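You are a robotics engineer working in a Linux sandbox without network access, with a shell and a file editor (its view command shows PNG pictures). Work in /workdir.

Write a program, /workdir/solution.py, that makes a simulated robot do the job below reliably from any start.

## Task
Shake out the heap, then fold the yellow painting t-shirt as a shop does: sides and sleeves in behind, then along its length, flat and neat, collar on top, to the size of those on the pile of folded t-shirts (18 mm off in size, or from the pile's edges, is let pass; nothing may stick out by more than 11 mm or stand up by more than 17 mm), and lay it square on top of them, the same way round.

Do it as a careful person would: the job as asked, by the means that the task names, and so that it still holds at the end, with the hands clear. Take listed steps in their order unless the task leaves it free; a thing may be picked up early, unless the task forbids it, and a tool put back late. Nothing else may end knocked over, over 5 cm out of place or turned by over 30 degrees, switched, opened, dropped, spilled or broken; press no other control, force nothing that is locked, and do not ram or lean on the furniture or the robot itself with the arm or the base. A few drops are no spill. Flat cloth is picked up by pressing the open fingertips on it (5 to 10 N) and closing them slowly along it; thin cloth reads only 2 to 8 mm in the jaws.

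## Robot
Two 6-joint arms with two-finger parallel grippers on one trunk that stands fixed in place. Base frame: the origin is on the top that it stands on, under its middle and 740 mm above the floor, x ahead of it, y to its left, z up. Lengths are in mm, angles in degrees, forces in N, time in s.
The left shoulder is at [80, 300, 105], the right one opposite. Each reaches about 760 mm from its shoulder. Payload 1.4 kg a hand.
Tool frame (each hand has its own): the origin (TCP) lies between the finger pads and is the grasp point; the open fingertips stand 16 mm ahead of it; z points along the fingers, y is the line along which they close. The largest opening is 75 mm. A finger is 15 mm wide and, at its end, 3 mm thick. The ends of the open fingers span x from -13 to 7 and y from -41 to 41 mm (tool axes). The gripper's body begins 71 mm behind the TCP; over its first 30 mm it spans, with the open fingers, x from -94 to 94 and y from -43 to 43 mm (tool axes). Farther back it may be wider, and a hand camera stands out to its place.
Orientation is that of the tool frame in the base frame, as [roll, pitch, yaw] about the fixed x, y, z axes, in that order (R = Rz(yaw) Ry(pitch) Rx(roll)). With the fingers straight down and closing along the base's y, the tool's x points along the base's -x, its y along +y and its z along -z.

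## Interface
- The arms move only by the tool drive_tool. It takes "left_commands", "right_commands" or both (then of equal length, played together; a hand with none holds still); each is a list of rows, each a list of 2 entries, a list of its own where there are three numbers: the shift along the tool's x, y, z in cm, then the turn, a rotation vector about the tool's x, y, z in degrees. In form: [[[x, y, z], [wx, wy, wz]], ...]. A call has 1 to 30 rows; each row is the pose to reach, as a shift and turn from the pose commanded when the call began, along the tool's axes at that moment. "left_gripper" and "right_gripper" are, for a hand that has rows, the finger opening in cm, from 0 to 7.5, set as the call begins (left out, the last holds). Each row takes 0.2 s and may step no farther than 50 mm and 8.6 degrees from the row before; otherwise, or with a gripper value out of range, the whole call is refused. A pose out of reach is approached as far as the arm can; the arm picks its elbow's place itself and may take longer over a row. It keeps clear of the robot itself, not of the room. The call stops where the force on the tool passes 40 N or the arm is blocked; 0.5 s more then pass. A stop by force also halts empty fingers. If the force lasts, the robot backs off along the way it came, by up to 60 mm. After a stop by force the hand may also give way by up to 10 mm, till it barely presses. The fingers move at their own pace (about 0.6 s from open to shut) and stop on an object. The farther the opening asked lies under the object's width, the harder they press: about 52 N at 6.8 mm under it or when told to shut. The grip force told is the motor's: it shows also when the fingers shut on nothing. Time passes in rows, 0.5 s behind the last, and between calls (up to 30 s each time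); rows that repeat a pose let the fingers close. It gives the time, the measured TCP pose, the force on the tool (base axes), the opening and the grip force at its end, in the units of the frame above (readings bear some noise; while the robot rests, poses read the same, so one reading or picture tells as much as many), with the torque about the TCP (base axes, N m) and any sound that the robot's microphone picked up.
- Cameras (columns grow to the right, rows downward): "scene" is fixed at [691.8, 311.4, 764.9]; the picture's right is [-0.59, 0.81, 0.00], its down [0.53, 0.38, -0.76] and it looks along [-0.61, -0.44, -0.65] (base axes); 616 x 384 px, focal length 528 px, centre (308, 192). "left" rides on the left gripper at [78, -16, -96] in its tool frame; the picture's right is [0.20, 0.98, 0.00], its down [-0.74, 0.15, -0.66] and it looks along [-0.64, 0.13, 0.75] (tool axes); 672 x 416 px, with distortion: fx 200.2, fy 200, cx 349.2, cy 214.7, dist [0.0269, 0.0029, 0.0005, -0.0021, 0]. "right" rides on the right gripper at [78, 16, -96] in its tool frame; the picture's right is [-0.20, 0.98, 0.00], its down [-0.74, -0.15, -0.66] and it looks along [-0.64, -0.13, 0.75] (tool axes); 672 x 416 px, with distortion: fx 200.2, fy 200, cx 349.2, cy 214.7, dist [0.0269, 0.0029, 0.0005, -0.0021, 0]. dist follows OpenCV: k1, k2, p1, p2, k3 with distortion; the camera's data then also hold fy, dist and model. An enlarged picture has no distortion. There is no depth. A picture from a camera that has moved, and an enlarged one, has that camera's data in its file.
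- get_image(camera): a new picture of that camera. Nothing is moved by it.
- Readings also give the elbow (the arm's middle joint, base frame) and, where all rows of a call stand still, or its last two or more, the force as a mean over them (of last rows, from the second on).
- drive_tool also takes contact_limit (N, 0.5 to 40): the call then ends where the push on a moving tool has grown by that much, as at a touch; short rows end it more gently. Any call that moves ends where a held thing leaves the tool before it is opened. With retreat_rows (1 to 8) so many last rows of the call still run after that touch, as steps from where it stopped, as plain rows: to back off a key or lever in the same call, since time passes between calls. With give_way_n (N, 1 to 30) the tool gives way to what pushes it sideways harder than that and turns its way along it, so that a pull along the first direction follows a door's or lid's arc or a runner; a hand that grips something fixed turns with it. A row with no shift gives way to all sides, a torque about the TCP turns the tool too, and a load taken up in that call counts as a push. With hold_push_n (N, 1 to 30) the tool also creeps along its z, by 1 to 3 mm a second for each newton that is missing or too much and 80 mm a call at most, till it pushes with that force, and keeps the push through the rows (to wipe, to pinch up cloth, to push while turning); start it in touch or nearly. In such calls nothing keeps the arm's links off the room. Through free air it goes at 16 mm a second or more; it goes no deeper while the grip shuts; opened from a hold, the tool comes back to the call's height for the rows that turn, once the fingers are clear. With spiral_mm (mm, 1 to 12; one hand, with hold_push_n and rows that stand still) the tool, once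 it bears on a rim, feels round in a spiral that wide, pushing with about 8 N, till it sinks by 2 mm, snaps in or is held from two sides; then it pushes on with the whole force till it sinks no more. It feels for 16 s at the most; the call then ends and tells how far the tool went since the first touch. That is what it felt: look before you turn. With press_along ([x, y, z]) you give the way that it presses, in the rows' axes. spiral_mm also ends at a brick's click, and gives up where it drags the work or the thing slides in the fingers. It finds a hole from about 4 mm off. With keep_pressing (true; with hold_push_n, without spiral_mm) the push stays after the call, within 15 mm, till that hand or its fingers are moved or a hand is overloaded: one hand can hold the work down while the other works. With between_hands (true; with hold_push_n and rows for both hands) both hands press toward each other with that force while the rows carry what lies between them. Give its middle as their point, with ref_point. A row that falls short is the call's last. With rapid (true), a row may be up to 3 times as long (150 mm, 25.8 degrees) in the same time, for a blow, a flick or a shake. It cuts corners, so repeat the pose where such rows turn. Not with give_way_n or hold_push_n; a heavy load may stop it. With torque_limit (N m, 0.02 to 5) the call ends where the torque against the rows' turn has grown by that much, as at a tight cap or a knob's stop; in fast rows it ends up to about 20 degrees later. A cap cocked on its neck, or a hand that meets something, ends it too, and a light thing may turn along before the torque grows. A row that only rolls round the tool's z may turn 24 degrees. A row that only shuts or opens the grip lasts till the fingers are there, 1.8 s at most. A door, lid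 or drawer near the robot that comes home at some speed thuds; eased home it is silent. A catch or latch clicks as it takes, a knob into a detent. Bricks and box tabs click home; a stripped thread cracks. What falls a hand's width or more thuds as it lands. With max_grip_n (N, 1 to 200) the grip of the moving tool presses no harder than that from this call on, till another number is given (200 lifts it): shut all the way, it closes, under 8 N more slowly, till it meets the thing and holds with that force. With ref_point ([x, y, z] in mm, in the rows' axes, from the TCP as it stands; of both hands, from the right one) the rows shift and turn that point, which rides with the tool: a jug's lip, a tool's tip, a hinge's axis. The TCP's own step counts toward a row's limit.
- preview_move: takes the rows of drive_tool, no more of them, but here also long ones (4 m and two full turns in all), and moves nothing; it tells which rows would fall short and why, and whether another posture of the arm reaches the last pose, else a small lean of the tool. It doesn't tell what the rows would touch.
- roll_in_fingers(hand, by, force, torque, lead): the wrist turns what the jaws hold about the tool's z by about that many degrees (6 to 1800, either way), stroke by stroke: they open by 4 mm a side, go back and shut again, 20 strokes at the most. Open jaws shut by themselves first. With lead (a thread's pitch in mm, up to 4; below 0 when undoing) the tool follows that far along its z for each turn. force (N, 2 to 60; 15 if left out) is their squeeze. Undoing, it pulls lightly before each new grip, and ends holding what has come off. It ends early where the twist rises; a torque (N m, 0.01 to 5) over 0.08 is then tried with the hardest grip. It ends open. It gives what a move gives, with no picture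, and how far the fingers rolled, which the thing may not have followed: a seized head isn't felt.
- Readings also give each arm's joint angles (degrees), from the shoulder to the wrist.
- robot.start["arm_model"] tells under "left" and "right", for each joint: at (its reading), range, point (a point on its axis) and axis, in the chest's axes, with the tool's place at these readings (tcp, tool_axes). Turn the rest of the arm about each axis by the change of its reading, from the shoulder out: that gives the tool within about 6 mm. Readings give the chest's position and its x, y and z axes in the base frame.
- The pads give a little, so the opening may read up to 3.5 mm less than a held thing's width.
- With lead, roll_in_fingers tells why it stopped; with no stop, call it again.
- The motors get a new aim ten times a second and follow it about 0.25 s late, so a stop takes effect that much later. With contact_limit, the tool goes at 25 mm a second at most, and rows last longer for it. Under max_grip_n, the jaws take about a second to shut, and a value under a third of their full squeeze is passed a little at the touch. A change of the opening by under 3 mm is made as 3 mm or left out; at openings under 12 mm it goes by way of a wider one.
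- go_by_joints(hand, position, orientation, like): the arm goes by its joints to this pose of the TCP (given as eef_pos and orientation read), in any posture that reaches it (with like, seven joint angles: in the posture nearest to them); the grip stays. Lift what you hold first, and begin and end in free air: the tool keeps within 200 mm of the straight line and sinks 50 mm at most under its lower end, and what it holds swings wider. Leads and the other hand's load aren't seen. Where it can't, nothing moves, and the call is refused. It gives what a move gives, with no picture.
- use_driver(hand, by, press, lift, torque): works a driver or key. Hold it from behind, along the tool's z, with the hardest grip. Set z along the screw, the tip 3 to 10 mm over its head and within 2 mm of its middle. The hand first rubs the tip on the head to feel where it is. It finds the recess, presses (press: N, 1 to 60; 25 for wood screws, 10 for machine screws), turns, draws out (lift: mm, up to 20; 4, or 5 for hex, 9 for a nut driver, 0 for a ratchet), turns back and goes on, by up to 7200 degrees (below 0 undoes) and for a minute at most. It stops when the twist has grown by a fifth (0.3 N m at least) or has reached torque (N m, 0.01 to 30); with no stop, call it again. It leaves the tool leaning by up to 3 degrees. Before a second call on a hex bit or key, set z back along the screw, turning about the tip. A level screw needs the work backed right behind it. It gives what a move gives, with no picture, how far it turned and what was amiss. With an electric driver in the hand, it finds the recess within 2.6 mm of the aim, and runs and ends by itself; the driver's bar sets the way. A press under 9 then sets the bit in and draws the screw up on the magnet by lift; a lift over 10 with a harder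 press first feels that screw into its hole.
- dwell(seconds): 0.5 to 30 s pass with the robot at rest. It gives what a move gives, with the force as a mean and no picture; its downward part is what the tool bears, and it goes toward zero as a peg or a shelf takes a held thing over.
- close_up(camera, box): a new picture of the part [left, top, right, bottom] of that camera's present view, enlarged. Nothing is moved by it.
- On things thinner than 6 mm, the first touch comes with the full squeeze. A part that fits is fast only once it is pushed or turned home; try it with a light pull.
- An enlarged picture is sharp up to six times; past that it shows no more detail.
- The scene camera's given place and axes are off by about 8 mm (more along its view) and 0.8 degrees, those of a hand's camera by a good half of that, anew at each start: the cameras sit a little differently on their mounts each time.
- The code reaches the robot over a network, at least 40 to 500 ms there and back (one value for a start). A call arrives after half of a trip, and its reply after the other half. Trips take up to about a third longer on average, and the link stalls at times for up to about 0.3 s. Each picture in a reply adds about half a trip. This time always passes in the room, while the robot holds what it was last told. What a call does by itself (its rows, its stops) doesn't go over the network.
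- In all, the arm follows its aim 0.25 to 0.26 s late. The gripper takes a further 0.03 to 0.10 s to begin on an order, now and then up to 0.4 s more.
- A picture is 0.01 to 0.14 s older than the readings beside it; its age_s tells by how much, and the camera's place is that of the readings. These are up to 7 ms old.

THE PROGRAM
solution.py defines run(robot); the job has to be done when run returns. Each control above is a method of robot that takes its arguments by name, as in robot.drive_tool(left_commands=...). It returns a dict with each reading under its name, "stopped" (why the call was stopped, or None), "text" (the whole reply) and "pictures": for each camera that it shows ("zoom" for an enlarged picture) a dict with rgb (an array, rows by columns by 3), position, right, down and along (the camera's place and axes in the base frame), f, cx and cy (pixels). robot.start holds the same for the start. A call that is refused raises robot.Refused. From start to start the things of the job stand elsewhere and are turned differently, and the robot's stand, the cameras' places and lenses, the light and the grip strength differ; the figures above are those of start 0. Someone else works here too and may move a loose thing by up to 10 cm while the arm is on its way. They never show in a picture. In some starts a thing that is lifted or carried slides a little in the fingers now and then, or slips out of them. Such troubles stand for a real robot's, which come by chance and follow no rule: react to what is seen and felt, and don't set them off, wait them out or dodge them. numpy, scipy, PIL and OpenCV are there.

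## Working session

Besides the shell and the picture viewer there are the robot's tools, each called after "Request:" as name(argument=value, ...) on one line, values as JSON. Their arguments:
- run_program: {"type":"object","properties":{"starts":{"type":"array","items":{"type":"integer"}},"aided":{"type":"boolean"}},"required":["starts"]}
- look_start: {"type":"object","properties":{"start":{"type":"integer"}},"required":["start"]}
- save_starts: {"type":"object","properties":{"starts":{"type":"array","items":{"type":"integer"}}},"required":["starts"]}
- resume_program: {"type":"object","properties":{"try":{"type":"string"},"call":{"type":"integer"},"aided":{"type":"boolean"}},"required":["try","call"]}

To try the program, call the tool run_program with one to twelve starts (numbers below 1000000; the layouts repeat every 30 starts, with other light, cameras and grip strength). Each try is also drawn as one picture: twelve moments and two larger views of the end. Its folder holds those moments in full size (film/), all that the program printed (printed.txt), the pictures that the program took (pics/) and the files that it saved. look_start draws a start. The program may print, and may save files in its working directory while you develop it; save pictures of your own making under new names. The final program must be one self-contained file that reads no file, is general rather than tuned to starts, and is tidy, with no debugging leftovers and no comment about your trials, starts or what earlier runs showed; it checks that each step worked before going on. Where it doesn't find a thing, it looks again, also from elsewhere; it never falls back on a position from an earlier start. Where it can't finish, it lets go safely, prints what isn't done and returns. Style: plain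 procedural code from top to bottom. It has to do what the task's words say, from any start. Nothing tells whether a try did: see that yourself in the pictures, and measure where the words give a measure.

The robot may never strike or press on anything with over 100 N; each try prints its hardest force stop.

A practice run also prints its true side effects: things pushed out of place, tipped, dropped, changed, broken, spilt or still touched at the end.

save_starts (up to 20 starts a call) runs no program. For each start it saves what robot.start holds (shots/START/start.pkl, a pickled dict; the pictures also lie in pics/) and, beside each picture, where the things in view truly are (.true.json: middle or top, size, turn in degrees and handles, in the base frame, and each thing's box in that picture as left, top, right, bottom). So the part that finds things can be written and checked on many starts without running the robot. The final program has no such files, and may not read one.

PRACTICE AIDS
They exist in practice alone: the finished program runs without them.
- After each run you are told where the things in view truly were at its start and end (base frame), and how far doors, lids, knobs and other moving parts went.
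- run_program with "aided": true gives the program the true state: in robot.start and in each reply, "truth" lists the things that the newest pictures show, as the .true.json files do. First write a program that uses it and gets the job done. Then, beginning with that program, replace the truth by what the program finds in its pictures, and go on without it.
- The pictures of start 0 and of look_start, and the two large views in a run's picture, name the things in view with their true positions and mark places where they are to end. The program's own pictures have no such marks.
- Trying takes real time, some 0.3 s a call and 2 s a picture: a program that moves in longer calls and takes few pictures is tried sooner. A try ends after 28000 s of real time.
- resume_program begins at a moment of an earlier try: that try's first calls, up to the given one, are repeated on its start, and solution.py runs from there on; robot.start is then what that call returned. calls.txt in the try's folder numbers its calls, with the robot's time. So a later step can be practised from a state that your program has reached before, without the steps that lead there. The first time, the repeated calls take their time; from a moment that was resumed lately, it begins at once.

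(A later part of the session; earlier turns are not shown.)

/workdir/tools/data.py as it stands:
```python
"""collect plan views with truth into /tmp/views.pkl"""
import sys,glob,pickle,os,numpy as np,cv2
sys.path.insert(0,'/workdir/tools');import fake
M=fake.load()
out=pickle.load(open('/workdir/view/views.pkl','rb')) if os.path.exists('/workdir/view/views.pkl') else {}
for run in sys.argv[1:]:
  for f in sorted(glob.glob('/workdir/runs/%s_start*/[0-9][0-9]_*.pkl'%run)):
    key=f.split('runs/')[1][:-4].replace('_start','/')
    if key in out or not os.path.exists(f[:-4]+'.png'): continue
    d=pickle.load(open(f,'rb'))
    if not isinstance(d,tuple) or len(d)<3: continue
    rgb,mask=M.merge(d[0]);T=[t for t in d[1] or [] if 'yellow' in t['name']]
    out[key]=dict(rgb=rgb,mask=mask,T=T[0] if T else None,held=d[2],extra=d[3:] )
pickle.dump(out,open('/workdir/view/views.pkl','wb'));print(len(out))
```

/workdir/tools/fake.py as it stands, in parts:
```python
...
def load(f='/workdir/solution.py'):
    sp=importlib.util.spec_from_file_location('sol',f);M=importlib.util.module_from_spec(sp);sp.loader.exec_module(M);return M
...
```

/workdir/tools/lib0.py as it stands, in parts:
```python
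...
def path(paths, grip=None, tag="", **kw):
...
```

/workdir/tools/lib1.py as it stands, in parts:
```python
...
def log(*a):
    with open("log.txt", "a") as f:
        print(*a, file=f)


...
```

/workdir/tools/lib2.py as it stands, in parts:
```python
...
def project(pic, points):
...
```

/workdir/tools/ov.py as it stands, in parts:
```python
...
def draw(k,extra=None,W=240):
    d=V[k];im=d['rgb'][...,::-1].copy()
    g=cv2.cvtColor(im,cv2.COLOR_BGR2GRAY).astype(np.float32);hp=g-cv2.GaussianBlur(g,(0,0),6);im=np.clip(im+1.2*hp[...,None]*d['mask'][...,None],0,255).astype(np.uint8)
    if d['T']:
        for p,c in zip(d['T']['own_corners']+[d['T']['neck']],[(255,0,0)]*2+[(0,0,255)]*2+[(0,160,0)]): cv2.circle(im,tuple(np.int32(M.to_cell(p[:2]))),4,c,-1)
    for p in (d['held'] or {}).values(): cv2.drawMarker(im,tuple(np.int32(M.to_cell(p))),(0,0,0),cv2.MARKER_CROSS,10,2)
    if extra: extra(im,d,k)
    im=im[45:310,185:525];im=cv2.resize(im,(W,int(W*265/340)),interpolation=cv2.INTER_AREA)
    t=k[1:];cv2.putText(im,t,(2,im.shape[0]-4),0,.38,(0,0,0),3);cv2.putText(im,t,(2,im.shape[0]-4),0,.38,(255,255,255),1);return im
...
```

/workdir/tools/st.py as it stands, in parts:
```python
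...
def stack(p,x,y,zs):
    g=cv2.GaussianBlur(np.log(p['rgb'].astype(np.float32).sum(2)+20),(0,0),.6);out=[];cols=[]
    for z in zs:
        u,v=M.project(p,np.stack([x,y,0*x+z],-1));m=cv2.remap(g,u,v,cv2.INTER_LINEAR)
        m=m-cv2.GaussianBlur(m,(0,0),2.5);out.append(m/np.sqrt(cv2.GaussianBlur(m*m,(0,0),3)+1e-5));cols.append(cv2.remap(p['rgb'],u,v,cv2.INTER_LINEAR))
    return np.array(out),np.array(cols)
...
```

View /workdir/view/a.png

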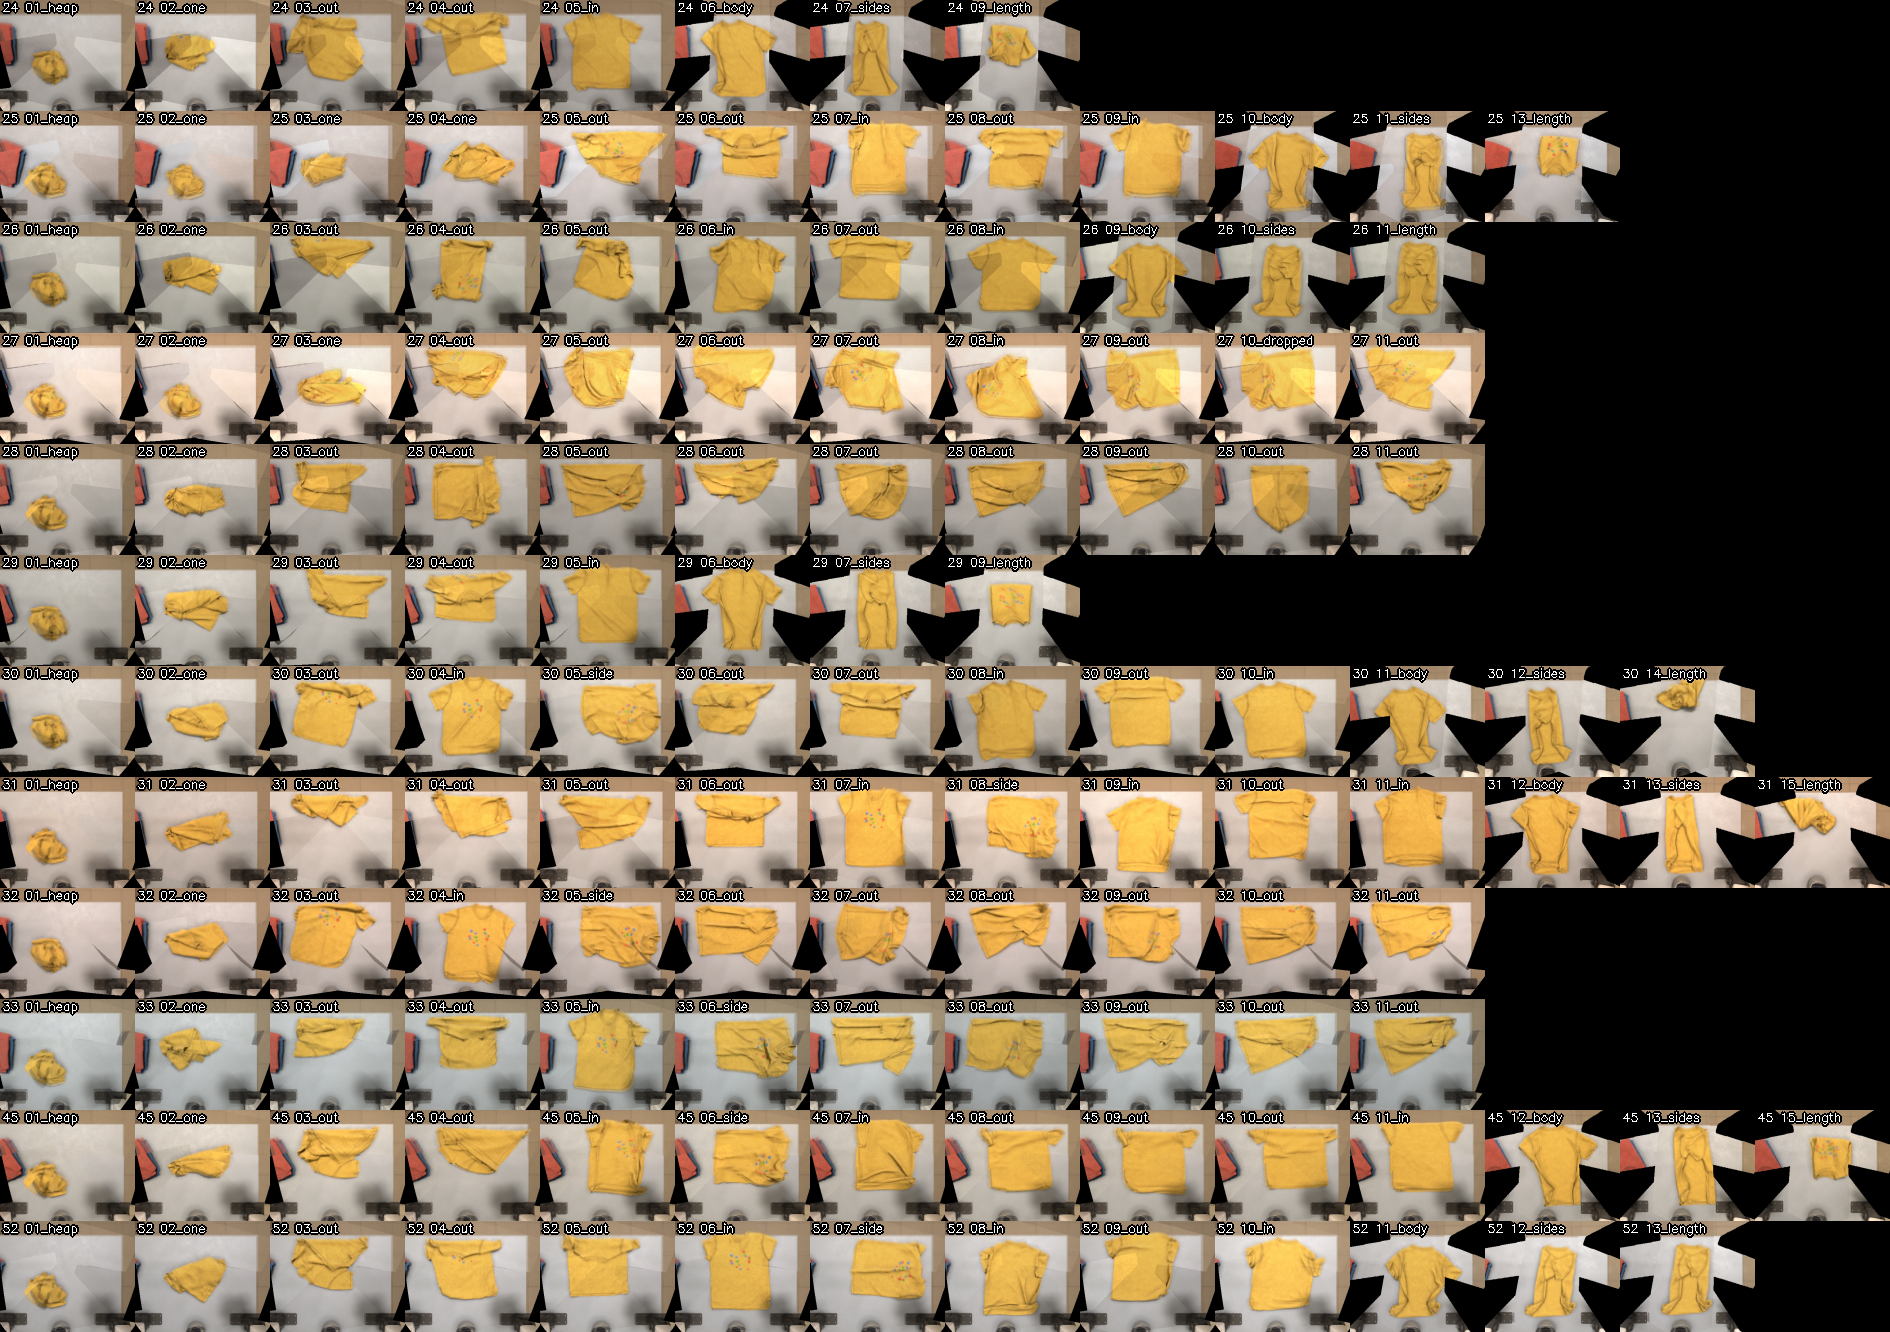

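```bash
cd /workdir; python - <<'F'
import glob,cv2,numpy as np,os
rows=[]
for n in (24,25,26,29,30,31,45,52):
    fs=sorted(glob.glob(f'runs/021_start{n}/[0-9][0-9]_*.png'))[-4:]
    rows.append(np.vstack([cv2.putText(cv2.resize(cv2.imread(f)[20:310,55:345],(236,236),interpolation=cv2.INTER_AREA),f'{n} '+os.path.basename(f)[:-4],(2,230),0,.45,(255,255,255),1) for f in fs]))
cv2.imwrite('view/a.png',np.hstack(rows))
F
for n in 24 26 30; do echo == $n; sed -n '/^paint/,$p' runs/021_start$n/log.txt | awk '/^flip/{f=1} f' | grep -vE "^(aside|stereo|off|open) " | cut -c1-210 | head -42; done
```

```text
== 24
flip left 166 90 59
over t=137.7/1367 | l [209 158  91] e[1 1 0]/0 tilt2 F[ 0 -1  1] o34.2 g0 c377 
press t=139.1/1374 | l [209 158  18] e[ 1  1 -3]/1 tilt2 F[ 3  0 17] o34.2 g0 c382 
shut t=140.1/1383 | l [209 152  19] e[ 1  7 -4]/2 tilt3 F[ 2 -1 15] o2.3 g54 c378 
arc t=142.0/1402 | l [212  50  31] e[-1  0  0]/0 tilt23 F[-1  4  0] o2.3 g54 c237 
flip right 166 90 59
over t=148.9/1433 | r [ 211 -164   93] e[ 2  1 -2]/0 tilt2 F[-2 -1 -2] o33.9 g0 c387 
press t=150.3/1438 | r [ 214 -162   18] e[ 0 -1 -3]/0 tilt3 F[2 0 9] o33.6 g0 c390 
shut t=151.5/1449 | r [ 213 -159   18] e[ 1 -4 -4]/2 tilt3 F[ 0  0 10] o2.0 g54 c388 
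arc t=153.4/1471 | r [213 -56  29] e[0 1 1]/0 tilt26 F[-2 -3  1] o2.0 g54 c237 
over t=158.4/1500 | r [184  -3  90] e[-2  0  1]/0 tilt2 F[3 4 0] o24.1 g0 c186 
press t=159.8/1506 | r [185  -4  19] e[-3  1 -1]/0 tilt2 F[ 0 -1  4] o24.1 g0 c189 
slide t=161.5/1523 | r [132  -7  20] e[-6  3 -2]/1 tilt2 F[2 3 5] o24.1 g0 c173 
LOOK 6 body
   T [[108, -157, 8], [98, 143, 2], [435, 158, 4], [422, -232, 6]] [504, 32, 2] 0.78 34.0
flip left 202 341 -15
over t=170.3/1541 | l [414 196  91] e[-3  0  0]/0 tilt2 F[-3  1  0] o33.6 g0 c475 
press t=171.8/1548 | l [410 196  19] e[ 1  0 -4]/0 tilt2 F[ 4 -1 11] o33.6 g0 c475 
shut t=172.9/1560 | l [409 193  19] e[ 2  3 -4]/1 tilt3 F[1 0 8] o2.3 g54 c474 
arc t=176.0/1629 | l [424 -17  32] e[ 1 -1 -1]/0 tilt17 F[-6  6 -2] o2.3 g54 c282 
flip right 234 339 -15
over t=182.7/1663 | r [ 413 -232   92] e[0 2 0]/0 tilt2 F[-2 -1 -1] o33.6 g0 c501 
press t=184.1/1669 | r [ 414 -229   18] e[-1  0 -3]/0 tilt2 F[-1  0  6] o33.6 g0 c501 
shut t=185.1/1681 | r [ 413 -227   18] e[ 0 -2 -3]/1 tilt3 F[2 2 6] o2.6 g54 c501 
arc t=188.5/1722 | r [423  16  32] e[-2  2 -1]/0 tilt17 F[-6 -6 -1] o2.6 g54 c287 
LOOK 7 sides
   T [[118, -147, 8], [98, 142, 2], [445, 39, 11], [429, 34, 18]] [501, 28, 2] 0.54 32.0
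strip [292 -14] 0 len 434 [(134, -126), (128, -134), (112, -104), (112, -80), (112, -80), (108, -80), (106, -76), (102, -74), (98, -74), (98, -74), (96, -58)]
over t=201.7/1792 | l [493  72  92] e[ 1  1 -1]/0 tilt27 F[ 2 -1  1] o34.5 g0 | r [ 479 -100   92] e[-1 -1 -1]/0 tilt27 F[-4 -1  0] o33.6 g0 c73 
press t=203.6/1805 | l [493  72  23] e[ 1  2 -7]/1 tilt28 F[ 3  0 13] o31.9 g0 | r [ 478 -101   18] e[ 0  0 -3]/0 tilt27 F[-1 -1  3] o33.6 g0 c73 
shut t=209.2/1869 | l [494  69  23] e[ 0  4 -8]/1 tilt28 F[-2  2 10] o5.5 g9 | r [478 -99  18] e[ 0 -2 -2]/0 tilt27 F[2 1 4] o4.3 g10 c72 
raise t=211.8/1896 | l [576  73 233] e[1 0 1]/0 tilt45 F[-4  2 -4] o2.6 g54 | r [ 577 -101  234] e[-1  0  0]/0 tilt42 F[6 2 3] o4.1 g8 c77 
hem 315.0 held [np.float64(418.0), np.float64(402.0)]
   T [[336, -170, 9], [328, 118, 2], [532, -37, 92], [543, -32, 145]] [607, 26, 213] 0.41 242.0
over t=215.7/1940 | l [286  72  43] e[-2  1 -3]/1 tilt41 F[1 0 3] o2.6 g54 | r [285 -98  42] e[-1 -3 -2]/0 tilt37 F[2 2 1] o4.1 g9 c67 
LOOK 9 length
   T [[336, -170, 9], [325, 117, 2], [412, 86, 12], [344, -42, 8]] [288, 39, 14] 0.3 50.0
strip [379 391] 0 len 230 [(93, -95), (103, -101), (103, -99), (101, -97), (97, -95), (91, -89)]
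pile [379. 392.] 0.0 [202. 228.] true ([375.0, 376.0, 31.0], 0.0)
strip [368 -39] -6 len 220 [(116, -52), (133, -118), (120, -138), (136, -106), (134, -76), (69, -4)]
over t=230.1/1988 | l [380  73  93] e[-1  1  3]/0 tilt16 F[-3  1  0] o49.9 g0 c382 
press t=231.5/1998 | l [380  74  24] e[ 0  0 -4]/1 tilt16 F[ 5 -1 13] o49.9 g0 c387 
== 26
flip left 169 90 56
over t=241.8/2396 | l [226 138  90] e[1 1 1]/1 tilt1 F[0 0 1] o34.3 g0 c365 
press t=243.3/2401 | l [226 138  19] e[ 1  0 -4]/0 tilt1 F[ 3  0 13] o34.3 g0 c370 
shut t=244.4/2409 | l [226 133  18] e[ 1  5 -4]/1 tilt0 F[ 2 -3 13] o1.7 g60 c368 
arc t=246.5/2427 | l [214  23  28] e[0 1 3]/0 tilt26 F[-2  4  0] o1.7 g60 c198 
flip right 173 90 52
over t=253.6/2448 | r [ 190 -192   93] e[-2  0 -2]/0 tilt2 F[1 2 1] o34.3 g0 c405 
press t=255.1/2453 | r [ 188 -192   18] e[ 0  0 -3]/0 tilt2 F[ 2  0 15] o34.3 g0 c408 
shut t=256.3/2461 | r [ 187 -188   18] e[ 0 -4 -3]/1 tilt2 F[ 0  1 12] o2.0 g60 c406 
arc t=258.4/2476 | r [203 -69  30] e[-1 -1  1]/1 tilt23 F[-2 -4  0] o2.0 g60 c251 
over t=263.9/2492 | r [178 -22  90] e[0 0 1]/1 tilt1 F[1 1 0] o24.1 g0 c205 
press t=265.4/2496 | r [179 -22  21] e[-1  1 -3]/0 tilt2 F[0 2 8] o24.1 g1 c209 
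slide t=266.9/2508 | r [135 -20  22] e[-9  4 -4]/3 tilt3 F[ 4  2 10] o23.8 g0 c192 
LOOK 9 body
   T [[141, -160, 4], [134, 138, 4], [369, 189, 10], [350, -274, 8]] [500, -44, 2] 0.7 36.0
flip left 228 266 -15
over t=276.4/2526 | l [373 180  91] e[-2  0  0]/1 tilt1 F[1 0 1] o34.3 g0 c454 
press t=277.9/2533 | l [371 180  18] e[ 0  0 -3]/1 tilt1 F[ 4 -2 10] o34.3 g0 c456 
shut t=278.9/2542 | l [369 177  18] e[ 2  3 -3]/1 tilt0 F[ 3 -1  9] o2.4 g60 c454 
arc t=282.4/2577 | l [353 -60  29] e[ 1 -1  2]/1 tilt17 F[-5  9 -1] o2.0 g60 c215 
flip right 228 299 -15
over t=290.1/2602 | r [ 350 -268   94] e[ 1  1 -2]/0 tilt2 F[-1  0  1] o34.3 g0 c509 
press t=291.6/2608 | r [ 351 -267   17] e[-1  0 -2]/1 tilt2 F[3 0 4] o34.3 g0 c509 
shut t=292.8/2618 | r [ 351 -267   18] e[-1  0 -3]/0 tilt2 F[-2  0  2] o2.0 g60 c509 
arc t=296.3/2645 | r [393 -28  33] e[-1  1 -2]/0 tilt16 F[-5 -4  0] o2.0 g60 c293 
LOOK 10 sides
   T [[140, -160, 3], [134, 139, 4], [360, -77, 13], [394, -27, 19]] [498, -45, 2] 0.54 36.0
strip [293 -10] -2 len 423 [(124, -128), (123, -135), (77, -121), (82, -128), (83, -127), (83, -128), (80, -126), (77, -129), (70, -124), (63, -125), (43, -81)]
over t=305.7/2675 | l [412  73  90] e[1 0 1]/1 tilt25 F[-1  1  0] o33.7 g0 | r [ 490 -103   93] e[ 0  0 -2]/0 tilt27 F[4 2 2] o34.0 g0 c88 
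press t=307.2/2682 | l [413  74  18] e[ 0 -1 -2]/1 tilt25 F[2 0 7] o33.7 g1 | r [ 490 -103   22] e[-1  0 -6]/1 tilt27 F[5 0 8] o34.0 g0 c90 
shut t=309.0/2704 | l [412  74  18] e[ 1 -1 -2]/0 tilt25 F[-1  2  6] o0.0 g46 | r [ 489 -102   21] e[ 0 -1 -6]/1 tilt28 F[-2 -2  5] o2.7 g60 c90 
over t=313.0/2730 | l [404  74  89] e[0 0 2]/1 tilt25 F[ 2 -2  1] o33.0 g0 | r [ 483 -104   92] e[-2  1 -1]/0 tilt27 F[6 1 2] o35.7 g0 c91 
press t=315.0/2741 | l [405  74  18] e[ 0  0 -2]/1 tilt25 F[ 2 -1  8] o33.0 g0 | r [ 482 -103   22] e[ 0  0 -6]/0 tilt27 F[1 0 7] o33.7 g0 c89 
shut t=320.6/2784 | l [404  74  17] e[ 1  0 -2]/1 tilt25 F[-3  0  7] o0.0 g46 | r [ 482 -102   22] e[ 0 -1 -6]/1 tilt28 F[-2 -1  5] o3.4 g23 c89 
over t=324.5/2805 | l [397  74  89] e[-1  0  2]/1 tilt25 F[3 0 0] o33.0 g0 | r [ 473 -104   91] e[0 1 0]/0 tilt27 F[3 1 1] o33.3 g0 c89 
press t=325.9/2811 | l [397  74  18] e[ 0 -1 -2]/1 tilt25 F[ 2  0 10] o33.0 g0 | r [ 475 -102   22] e[-1 -1 -6]/1 tilt27 F[ 4 -1 11] o33.3 g0 c89 
shut t=331.6/2850 | l [396  74  17] e[ 1 -1 -2]/0 tilt25 F[-1  1  8] o0.0 g46 | r [ 476 -100   21] e[-2 -3 -6]/1 tilt28 F[-2  0  6] o5.1 g10 c89 
LOOK 11 length
   T [[158, -169, 3], [134, 132, 4], [379, -80, 13], [409, -28, 19]] [515, -46, 2] 0.55 34.0
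strip [391 439] 8 len 226 [(92, -94), (101, -101), (102, -97), (100, -95), (96, -90), (91, -85)]
pile [393. 442.] 8.1 [197.8 220.6] true ([390.0, 431.0, 31.0], 9.0)
strip [296 -46] -13 len 437 [(127, -37), (108, -124), (92, -130), (100, -108), (109, -105), (118, -100), (122, -91), (124, -83), (128, -74), (130, -61), (116, -54)]
== 30
flip left 171 90 54
over t=256.0/2275 | l [167 167  90] e[ 4 -7  1]/2 tilt6 F[ 2 -1  0] o34.3 g0 c369 
press t=257.4/2280 | l [168 164  19] e[ 2 -3 -4]/2 tilt5 F[ 4  1 18] o34.0 g0 c370 
shut t=259.0/2293 | l [168 159  18] e[ 2  2 -3]/2 tilt5 F[ 1 -1 16] o3.2 g52 c367 
arc t=261.1/2311 | l [185  47  29] e[ 0 -3  1]/2 tilt28 F[-1  4  3] o3.0 g53 c214 
flip right 168 90 57
over t=268.1/2332 | l [380 444 331] e[ 2  6 -5]/2 tilt45 F[ 0 -1 -1] o75.1 g0 | r [ 210 -167   93] e[ 2  1 -2]/0 tilt4 F[3 0 1] o34.6 g0 c392 
press t=269.5/2336 | r [ 211 -166   19] e[ 1  1 -4]/0 tilt4 F[ 2  1 10] o34.6 g0 c395 
shut t=270.7/2345 | r [ 210 -163   19] e[ 2 -3 -4]/1 tilt5 F[-1  0 10] o2.7 g52 c393 
arc t=272.8/2361 | r [197 -53  34] e[ 1  0 -3]/0 tilt27 F[-3 -4  0] o2.7 g52 c215 
over t=277.9/2378 | r [162  -9  94] e[-1  1 -3]/0 tilt4 F[-1 -1  0] o23.5 g0 c182 
press t=279.4/2383 | r [161  -9  22] e[ 0  2 -3]/0 tilt4 F[ 0 -1  3] o23.5 g0 c181 
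slide t=280.8/2393 | r [128 -15  22] e[-2  3 -3]/1 tilt4 F[3 2 5] o23.5 g0 c176 
LOOK 11 body
   T [[128, -156, 2], [94, 92, 2], [378, 194, 3], [376, -200, 6]] [490, 36, 2] 0.66 33.0
flip left 190 332 -15
over t=290.0/2455 | l [370 206  92] e[-1 -2 -1]/0 tilt3 F[0 0 1] o34.0 g0 c461 
press t=291.4/2464 | l [368 206  19] e[ 0 -1 -4]/0 tilt3 F[-1  0  9] o33.8 g0 c461 
shut t=292.5/2472 | l [367 203  19] e[ 1  2 -4]/1 tilt3 F[-1  0  8] o2.7 g52 c459 
arc t=295.5/2504 | l [403   7  31] e[ 2 -1  0]/1 tilt16 F[-5  4 -1] o2.7 g52 c282 
flip right 219 291 -15
over t=302.4/2558 | r [ 382 -198   94] e[-5  2 -3]/0 tilt4 F[0 0 2] o34.6 g0 c481 
press t=304.4/2572 | r [ 375 -196   18] e[ 2  0 -3]/0 tilt4 F[4 0 9] o34.3 g0 c478 
shut t=305.4/2580 | r [ 374 -194   19] e[ 4 -2 -4]/0 tilt4 F[-1 -1  7] o2.4 g52 c476 
arc t=308.7/2607 | r [355  37  32] e[ 5 -1 -1]/0 tilt15 F[-2 -3 -1] o2.4 g52 c235 
LOOK 12 sides
   T [[127, -156, 2], [94, 92, 2], [415, 3, 11], [358, 65, 23]] [489, 34, 2] 0.48 32.0
strip [284 -15] 5 len 442 [(115, -94), (107, -118), (102, -73), (107, -74), (111, -73), (110, -73), (107, -70), (106, -67), (104, -62), (101, -58), (98, -55)]
over t=317.3/2678 | l [488  90  92] e[ 1 -1 -1]/0 tilt24 F[1 0 0] o34.3 g0 | r [ 300 -101   93] e[ 3  0 -2]/0 tilt26 F[0 1 1] o34.0 g0 c164 
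press t=318.7/2690 | l [492  89  16] e[-2  0 -1]/0 tilt24 F[ 2 -1  4] o34.3 g0 | r [ 301 -102   17] e[ 2  1 -2]/0 tilt26 F[2 2 0] o34.0 g0 c165 
shut t=324.3/2741 | l [491  88  16] e[-1  1 -1]/1 tilt25 F[2 0 3] o1.9 g52 | r [ 301 -102   17] e[ 2  0 -2]/0 tilt26 F[-1  0  0] o0.0 g0 c164 
over t=327.6/2760 | l [484  88  90] e[-2  0  2]/1 tilt24 F[ 3 -2  1] o32.9 g0 | r [ 295 -103   93] e[ 0  1 -1]/0 tilt26 F[2 1 0] o32.9 g0 c164 
press t=329.0/2768 | l [482  88  17] e[ 0  0 -2]/1 tilt24 F[ 4 -1  7] o32.9 g0 | r [ 293 -102   18] e[ 2  0 -2]/0 tilt26 F[ 0 -1  2] o32.9 g0 c163 
shut t=334.6/2813 | l [480  86  17] e[ 2  2 -2]/1 tilt24 F[1 0 6] o3.5 g5 | r [ 294 -101   18] e[ 1 -1 -2]/0 tilt26 F[ 0 -1  2] o5.1 g15 c160 
raise t=338.5/2844 | l [566  94 229] e[3 2 4]/1 tilt41 F[ 0 -1 -1] o1.9 g52 | r [579 -78 230] e[ 3 -1  2]/1 tilt45 F[0 1 0] o4.6 g12 c75 
hem 400.0983053897129 held [np.float64(425.63586186551777), np.float64(224.16752735505642)]
   T [[596, -118, 11], [498, -24, 2], [622, 45, 172], [546, 45, 148]] [635, 80, 187] 0.2 241.0
over t=341.9/2873 | l [362  78  40] e[0 0 1]/1 tilt35 F[0 1 1] o1.9 g52 | r [376 -94  43] e[ 0 -1 -2]/0 tilt35 F[-3 -2 -1] o4.6 g13 c62 
LOOK 14 length
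   T [[581, -140, 5], [486, -25, 1], [458, 48, 39], [400, 47, 27]] [484, 89, 16] 0.22 72.0
strip [370 404] 7 len 220 [(92, -93), (98, -97), (100, -94), (99, -92), (95, -87)]
pile [371. 407.] 6.7 [194. 214.] true ([357.0, 412.0, 31.0], 7.0)
```

View /workdir/view/a.png

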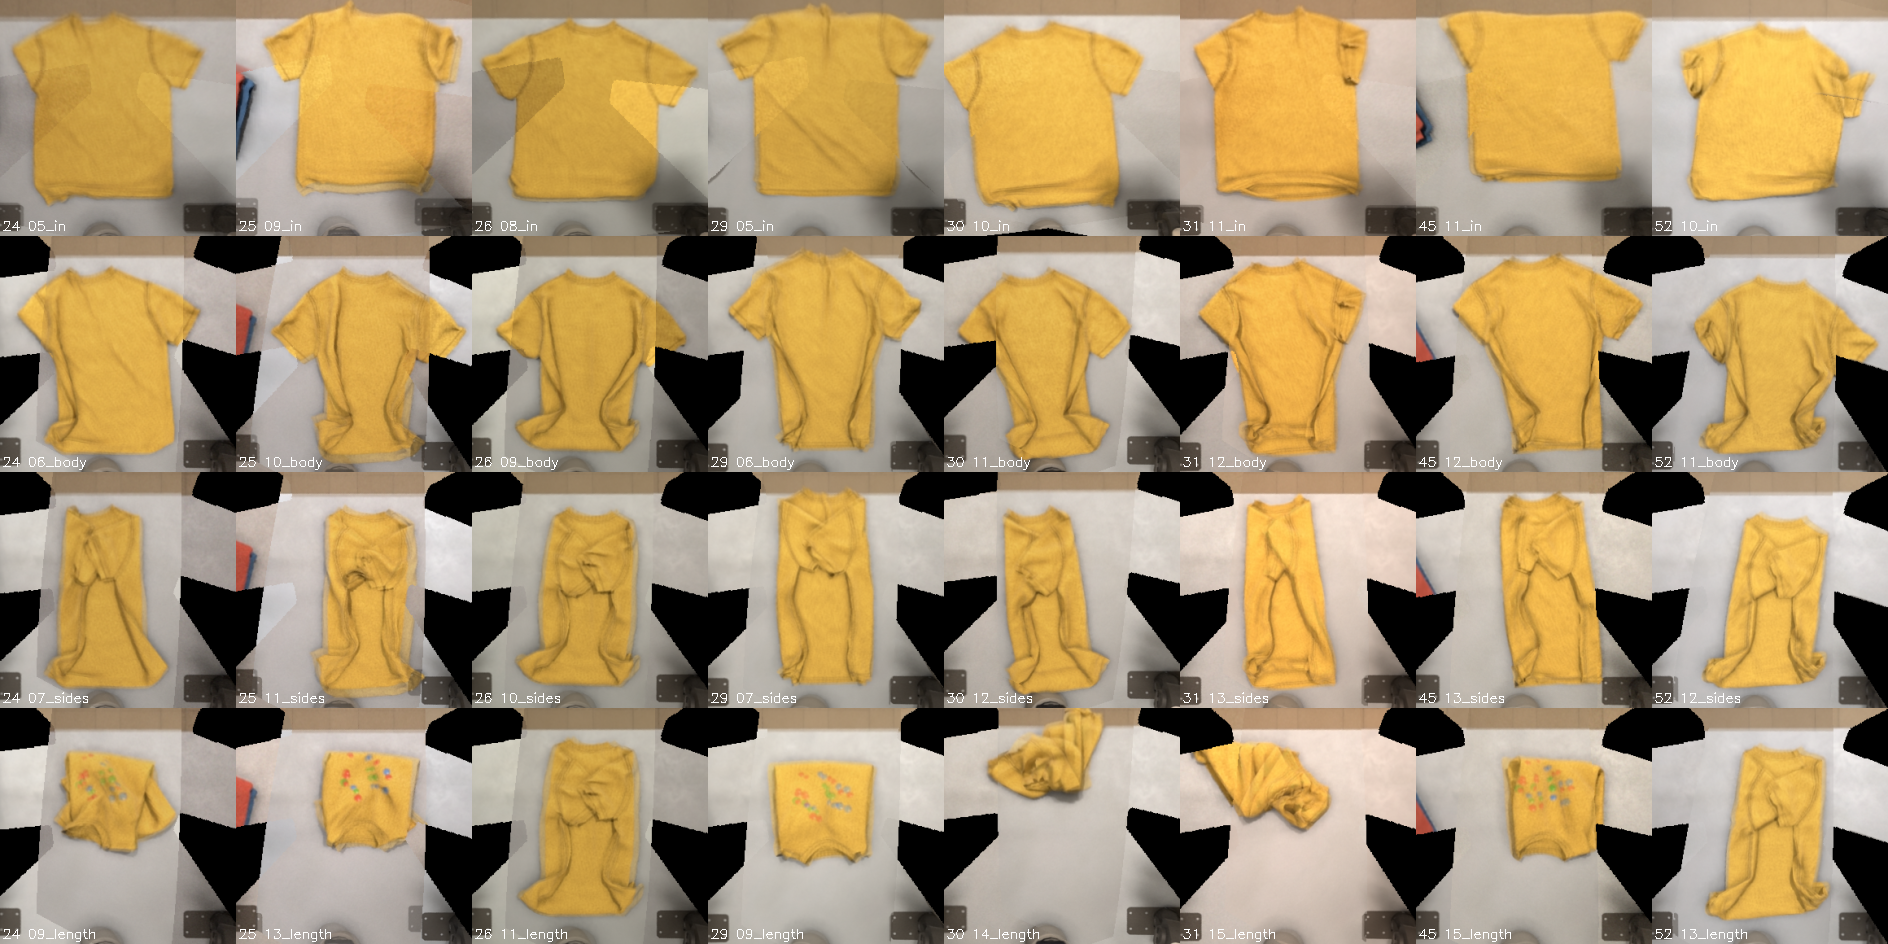

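```bash
cd /workdir; for n in 29 25 45; do echo == $n; sed -n '/^LOOK.*sides/,$p' runs/021_start$n/log.txt | grep -E "^(strip|hem|EDGES|nudge|   T|    \[|pat|slide|drag|shut)" | cut -c1-190; done; python - <<'F'
import pickle,glob,cv2,numpy as np
rows=[]
for n in (29,25,45):
    r=[]
    for f in sorted(glob.glob(f'runs/021_start{n}/*st_[dnp]*.pkl')):
        d=pickle.load(open(f,'rb'));z=d[0][0]['rgb'][...,::-1]
        if not r: r.append(cv2.resize(d[3][0]['rgb'][...,::-1],(533,330)))
        r.append(cv2.resize(z,(int(330*z.shape[1]/z.shape[0]),330)))
    rows.append(np.hstack(r))
W=max(r.shape[1] for r in rows);cv2.imwrite('view/a.png',np.vstack([np.pad(r,((0,0),(0,W-r.shape[1]),(0,0))) for r in rows]))
F
```

```text
== 29
   T [[98, -113, 11], [117, 30, 20], [458, -60, 11], [431, 8, 20]] [549, -42, 6] 0.58 33.0
strip [320 -37] 0 len 472 [(101, -107), (103, -109), (107, -113), (111, -115), (113, -113), (115, -115), (113, -107), (109, -105), (107, -101), (107, -91), (105, -95), (67, -75)]
shut t=216.3/1743 | l [529  47  21] e[ 1  3 -6]/1 tilt25 F[-5  2  6] o2.5 g51 | r [ 536 -124   21] e[ 0  0 -6]/1 tilt28 F[3 1 8] o2.5 g51 c69 
hem 276.0 held [np.float64(446.0), np.float64(452.0)]
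   T [[278, -95, 12], [304, 43, 20], [570, -54, 144], [523, -33, 100]] [589, -41, 228] 0.41 240.0
   T [[262, -91, 11], [289, 40, 10], [333, -2, 6], [334, -105, 9]] [236, -46, 3] 0.3 39.0
strip [330 369] 16 len 229 [(92, -93), (102, -102), (103, -99), (102, -97), (98, -93), (94, -87)]
strip [340 -34] 0 len 240 [(98, -76), (112, -100), (112, -104), (114, -110), (116, -114), (120, -118)]
shut t=242.1/1903 | l [339  62  22] e[ 1  3 -3]/1 tilt15 F[-1 -1  4] o5.5 g51 c352 
drag t=247.5/1983 | l [304 465  70] e[-1  3  1]/1 tilt14 F[2 1 2] o5.2 g51 c539 
   T [[277, 295, 50], [266, 436, 62], [314, 406, 46], [349, 299, 51]] [242, 343, 44] 0.29 80.0
    [[480.0, 284.0, 57.0], [418.0, 516.0, 50.0], [214.0, 452.0, 48.0], [263.0, 259.0, 61.0]] [334.0, 375.0, 31.0]
EDGES dragged {(1, 1): [9, 6], (1, -1): [8, -16], (-1, 1): [24, 4], (-1, -1): [9, 0]} extent [17 27  8  0]
nudge (1, -1) [244. 431.] [-16.  -5.]
slide t=260.5/2056 | l [230 427  64] e[-3 -1  0]/0 tilt2 F[2 1 1] o24.2 g0 c519 
   T [[277, 295, 50], [264, 437, 58], [314, 405, 47], [349, 299, 51]] [240, 342, 43] 0.3 78.0
    [[480.0, 284.0, 58.0], [418.0, 516.0, 50.0], [210.0, 453.0, 48.0], [263.0, 258.0, 60.0]] [334.0, 375.0, 31.0]
EDGES nudged {(1, 1): [10, 4], (1, -1): [8, -10], (-1, 1): [24, 3], (-1, -1): [9, 0]} extent [19 26  6  0]
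pat t=271.9/2105 | l [389 471 130] e[0 0 2]/0 tilt3 F[-1  0 -2] o30.2 g0 c536 
pat t=275.7/2128 | l [436 304 132] e[0 2 0]/0 tilt4 F[-2  1 -2] o30.2 g0 c515 
   T [[277, 295, 51], [264, 437, 58], [314, 405, 47], [349, 299, 51]] [240, 342, 43] 0.3 77.0
    [[481.0, 284.0, 54.0], [419.0, 516.0, 46.0], [210.0, 453.0, 49.0], [264.0, 258.0, 60.0]] [334.0, 375.0, 31.0]
EDGES patted {(1, 1): [8, 5], (1, -1): [10, -10], (-1, 1): [24, 4], (-1, -1): [10, 0]} extent [15 26  7  0]
== 25
   T [[97, -207, 13], [138, 54, 2], [373, -107, 13], [404, -60, 20]] [504, -68, 2] 0.53 38.0
strip [282 -78] -2 len 433 [(110, -96), (108, -102), (94, -77), (97, -79), (99, -81), (100, -86), (94, -86), (100, -87), (99, -83), (103, -77), (103, -52)]
shut t=315.6/2629 | l [492   0  19] e[ 3  0 -4]/1 tilt25 F[-1  0  4] o4.1 g10 | r [ 462 -171   21] e[ 1 -1 -6]/1 tilt27 F[-1 -1  9] o2.5 g54 c70 
hem 312.37636265864467 held [np.float64(424.6939833510873), np.float64(400.55329133162337)]
   T [[324, -208, 11], [387, 47, 2], [564, -116, 117], [513, -159, 115]] [596, -61, 231] 0.37 242.0
   T [[310, -213, 10], [368, 45, 2], [400, -84, 5], [330, -128, 5]] [262, -54, 5] 0.28 43.0
strip [338 330] -16 len 215 [(90, -91), (98, -96), (98, -94), (96, -92), (91, -89)]
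strip [372 -76] -2 len 221 [(96, -86), (107, -113), (108, -94), (112, -97), (109, -99), (102, -42)]
shut t=341.1/2785 | l [375  17  24] e[ 1  3 -4]/1 tilt14 F[ 2 -1  4] o7.2 g36 c333 
drag t=346.6/2847 | l [361 417  73] e[ 4  5 -2]/2 tilt17 F[-3 -3  0] o7.0 g35 c534 
   T [[216, 228, 24], [354, 428, 34], [349, 320, 50], [266, 294, 47]] [234, 393, 48] 0.29 85.0
    [[457.0, 389.0, 59.0], [271.0, 470.0, 69.0], [195.0, 259.0, 42.0], [383.0, 189.0, 60.0]] [333.0, 325.0, 31.0]
EDGES dragged {(1, 1): [12, -14], (1, -1): [28, -3], (-1, 1): [14, -19], (-1, -1): [22, 4]} extent [ 28  22 -14   6]
nudge (-1, 1) [373. 237.] [18. -5.]
slide t=360.1/2899 | l [371 230  67] e[20  2 -3]/3 tilt6 F[-6  1  4] o23.8 g0 c491 
nudge (1, 1) [422. 392.] [14. -4.]
slide t=365.4/2942 | l [433 391  68] e[ 3 -2 -4]/1 tilt4 F[-2  0  2] o23.8 g0 c524 
   T [[217, 228, 24], [354, 428, 34], [349, 320, 50], [266, 293, 47]] [234, 393, 48] 0.29 78.0
    [[462.0, 387.0, 49.0], [274.0, 470.0, 70.0], [195.0, 259.0, 42.0], [388.0, 189.0, 56.0]] [333.0, 325.0, 31.0]
EDGES nudged {(1, 1): [3, -10], (1, -1): [26, -5], (-1, 1): [15, -16], (-1, -1): [23, 0]} extent [ 27  23 -10   3]
pat t=377.2/2987 | l [421 380 132] e[-3 -1  0]/0 tilt3 F[-1 -1 -2] o30.3 g0 c522 
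pat t=380.9/3001 | l [375 239 133] e[-2  2 -1]/0 tilt2 F[-1  0 -2] o30.3 g0 c495 
   T [[217, 228, 24], [354, 428, 34], [349, 320, 50], [266, 293, 47]] [234, 393, 48] 0.29 78.0
    [[461.0, 389.0, 61.0], [274.0, 470.0, 69.0], [195.0, 259.0, 42.0], [388.0, 189.0, 56.0]] [333.0, 325.0, 31.0]
EDGES patted {(1, 1): [3, -10], (1, -1): [24, -5], (-1, 1): [14, -16], (-1, -1): [23, 0]} extent [ 27  23 -10   6]
== 45
   T [[87, -159, 12], [130, 13, 23], [475, -9, 11], [422, -23, 22]] [532, -33, 2] 0.55 36.0
strip [309 -78] 5 len 471 [(94, -107), (101, -110), (106, -109), (109, -112), (110, -109), (110, -109), (111, -101), (110, -97), (109, -94), (106, -93), (101, -90), (92, -51)]
shut t=376.3/3115 | l [528  24  21] e[ 1  2 -6]/1 tilt29 F[3 0 7] o2.1 g60 | r [ 511 -146   22] e[ 6 -3 -7]/2 tilt28 F[-2 -2 10] o2.3 g60 c77 
hem 274.68919400720415 held [np.float64(463.1130763922094), np.float64(437.50853559338225)]
   T [[282, -156, 11], [328, 13, 22], [503, -15, 49], [519, -116, 98]] [597, -24, 217] 0.4 231.0
   T [[265, -157, 9], [310, 12, 16], [441, 17, 16], [325, -162, 9]] [242, -52, 2] 0.3 55.0
strip [335 341] 27 len 233 [(94, -94), (103, -104), (104, -100), (103, -98), (99, -94), (93, -90)]
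strip [350 -90] -2 len 239 [(92, -88), (95, -103), (100, -116), (108, -115), (111, -115), (116, -112)]
shut t=401.3/3205 | l [351  -9  26] e[ 2  8 -7]/3 tilt19 F[-1  1  6] o7.8 g54 c307 
drag t=407.0/3250 | l [294 431  71] e[-4  2 -1]/1 tilt17 F[3 0 3] o7.6 g53 c532 
   T [[319, 256, 51], [246, 425, 56], [347, 493, 42], [370, 287, 50]] [238, 327, 43] 0.29 92.0
    [[496.0, 324.0, 40.0], [368.0, 513.0, 60.0], [201.0, 383.0, 56.0], [345.0, 219.0, 35.0]] [327.0, 344.0, 31.0]
EDGES dragged {(1, 1): [26, 11], (1, -1): [0, -9], (-1, 1): [7, 15], (-1, -1): [-12, -34]} extent [33 15 16 -9]
nudge (-1, -1) [317. 266.] [-26. -27.]
slide t=419.4/3300 | l [295 241  63] e[-4 -2  1]/1 tilt2 F[3 1 1] o23.5 g0 c430 
nudge (1, -1) [233. 376.] [-9. -4.]
slide t=424.5/3326 | l [225 372  65] e[-1 -1 -1]/0 tilt1 F[2 1 4] o23.5 g0 c503 
   T [[318, 255, 51], [243, 423, 50], [347, 493, 45], [367, 288, 56]] [227, 322, 46] 0.3 94.0
    [[492.0, 318.0, 39.0], [354.0, 512.0, 58.0], [185.0, 360.0, 44.0], [294.0, 223.0, 54.0]] [327.0, 344.0, 31.0]
EDGES nudged {(1, 1): [28, 7], (1, -1): [-1, -1], (-1, 1): [7, 12], (-1, -1): [-7, -15]} extent [33 15 13 -1]
pat t=435.0/3355 | l [371 471 131] e[0 1 1]/0 tilt2 F[-3 -2 -2] o29.7 g0 c537 
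pat t=438.6/3367 | l [454 316 131] e[0 0 1]/0 tilt5 F[-1  0 -2] o29.7 g0 c518 
   T [[318, 255, 50], [243, 424, 50], [347, 492, 38], [367, 288, 56]] [227, 322, 45] 0.3 80.0
    [[493.0, 319.0, 37.0], [372.0, 512.0, 48.0], [185.0, 360.0, 44.0], [296.0, 224.0, 58.0]] [327.0, 344.0, 31.0]
EDGES patted {(1, 1): [26, 8], (1, -1): [0, -1], (-1, 1): [7, 14], (-1, -1): [-8, -17]} extent [29 15 14 -1]
```

View /workdir/view/a.png

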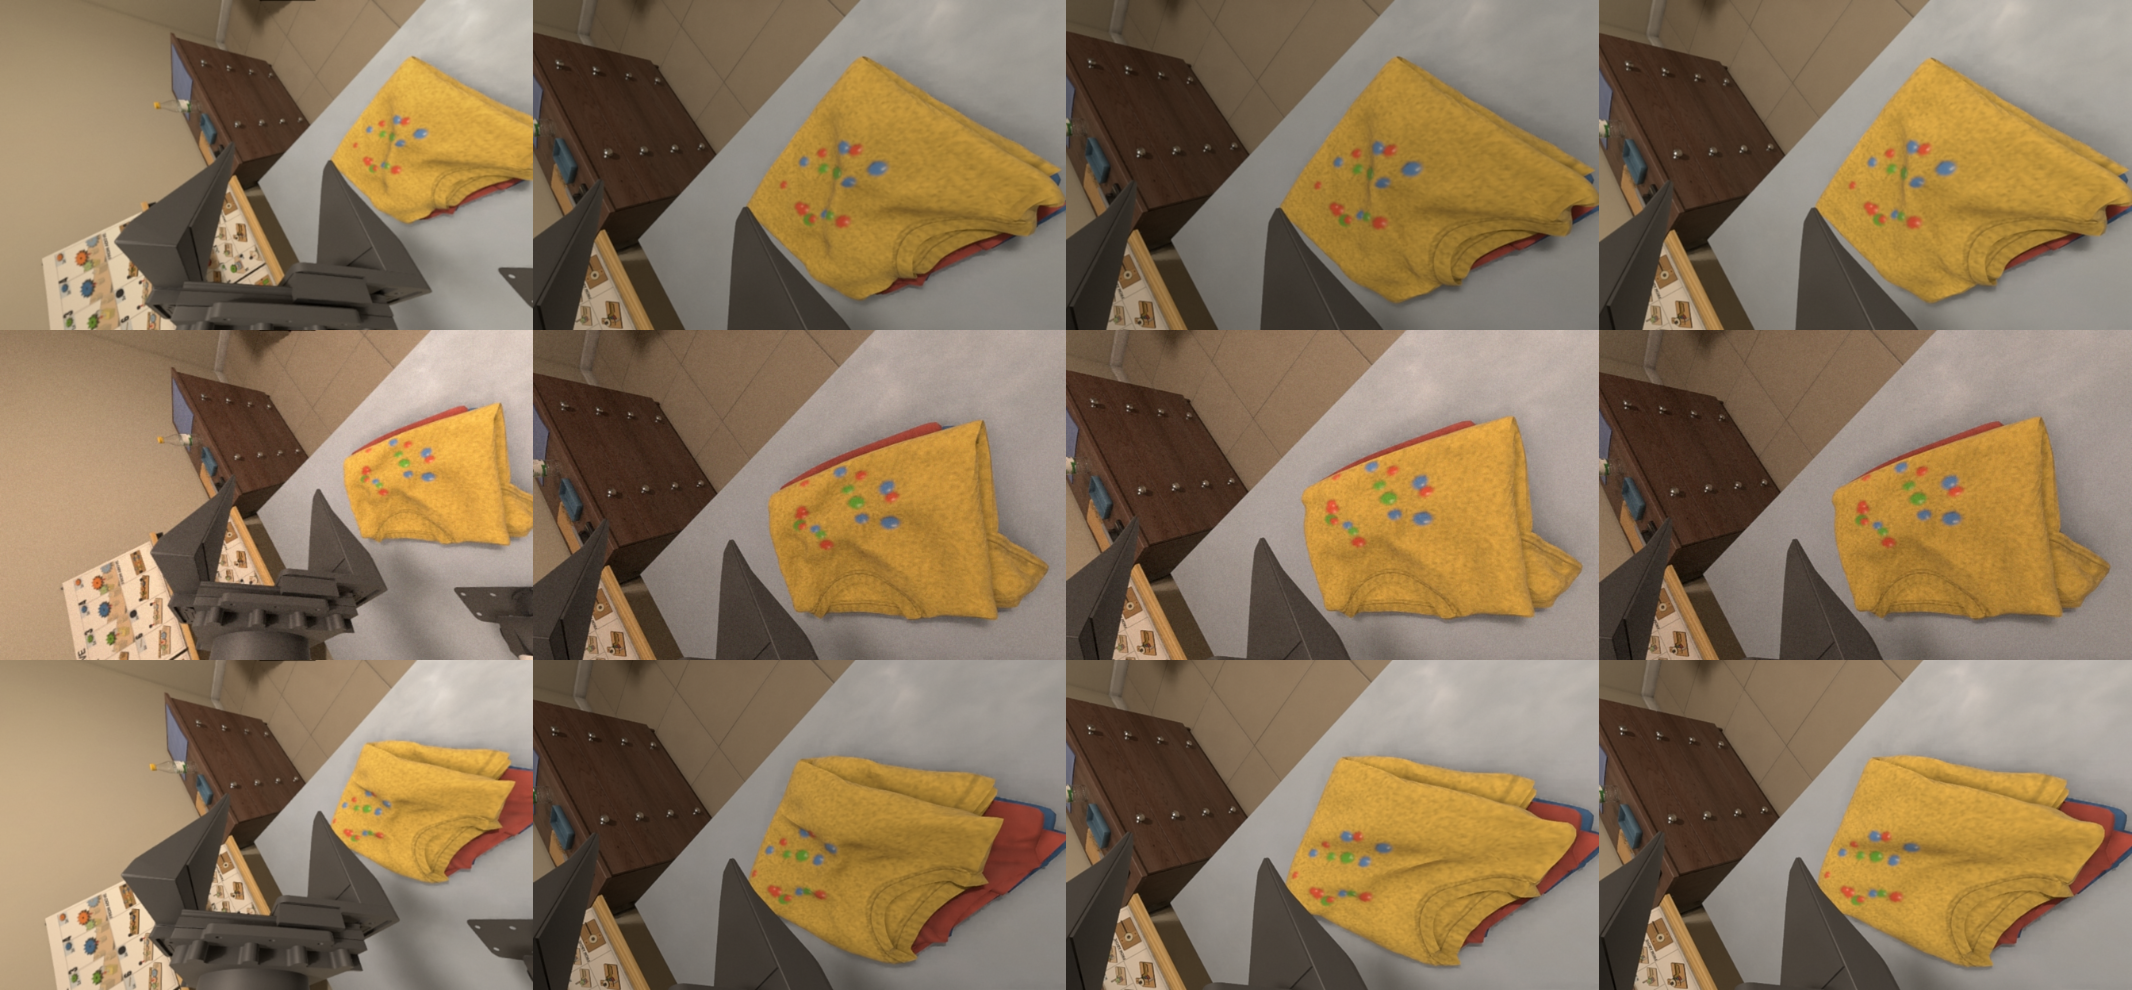

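```bash
cd /workdir; python tools/data.py 021; cat > /tmp/hz.py <<'F'
import sys;sys.path.insert(0,'/workdir/tools')
from ov import *
import glob,re
out=[]
for n,a,b in ((24,'04_out','05_in'),(26,'07_out','08_in'),(30,'09_out','10_in'),(52,'09_out','10_in'),(29,'04_out','05_in'),(25,'08_out','09_in')):
    L=open(f'/workdir/runs/021_start{n}/log.txt').read();g=re.findall(r"grips \S+ (\{.*\})",L)[-1];g=eval(g)
    r=[]
    for f in (a,b):
        pics,T,held=pickle.load(open(f'/workdir/runs/021_start{n}/{f}.pkl','rb'));T=[t for t in T if 'yellow' in t['name']][0]
        C=np.array(T['own_corners'])[:2];x0=C[:,0].mean()+110;y0=C[:,1].mean()+220
        x,y=np.meshgrid(x0-np.arange(210)/1.1,y0-np.arange(484)/1.1,indexing='ij')
        for p in pics:
            u,v=M.project(p,np.stack([x,y,0*x+3],-1));im=cv2.remap(p['rgb'],u,v,cv2.INTER_CUBIC)[...,::-1].copy()
            gr=im.astype(float);im=np.clip(gr+1.5*(gr-cv2.GaussianBlur(gr,(0,0),8)),0,255).astype(np.uint8)
            for c in C: cv2.circle(im,(int((y0-c[1])*1.1),int((x0-c[0])*1.1)),3,(255,0,0),-1)
            for c in (g if f==a else held).values(): cv2.drawMarker(im,(int((y0-c[1])*1.1),int((x0-c[0])*1.1)),(0,0,255),0,10,1)
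            cv2.putText(im,f'{n} {f} z{C[:,2]}',(3,12),0,.45,(0,0,0),1);r.append(im)
    out.append(np.hstack(r))
cv2.imwrite('/workdir/view/a.png',np.vstack(out))
F
python /tmp/hz.py
```

```text
315
```

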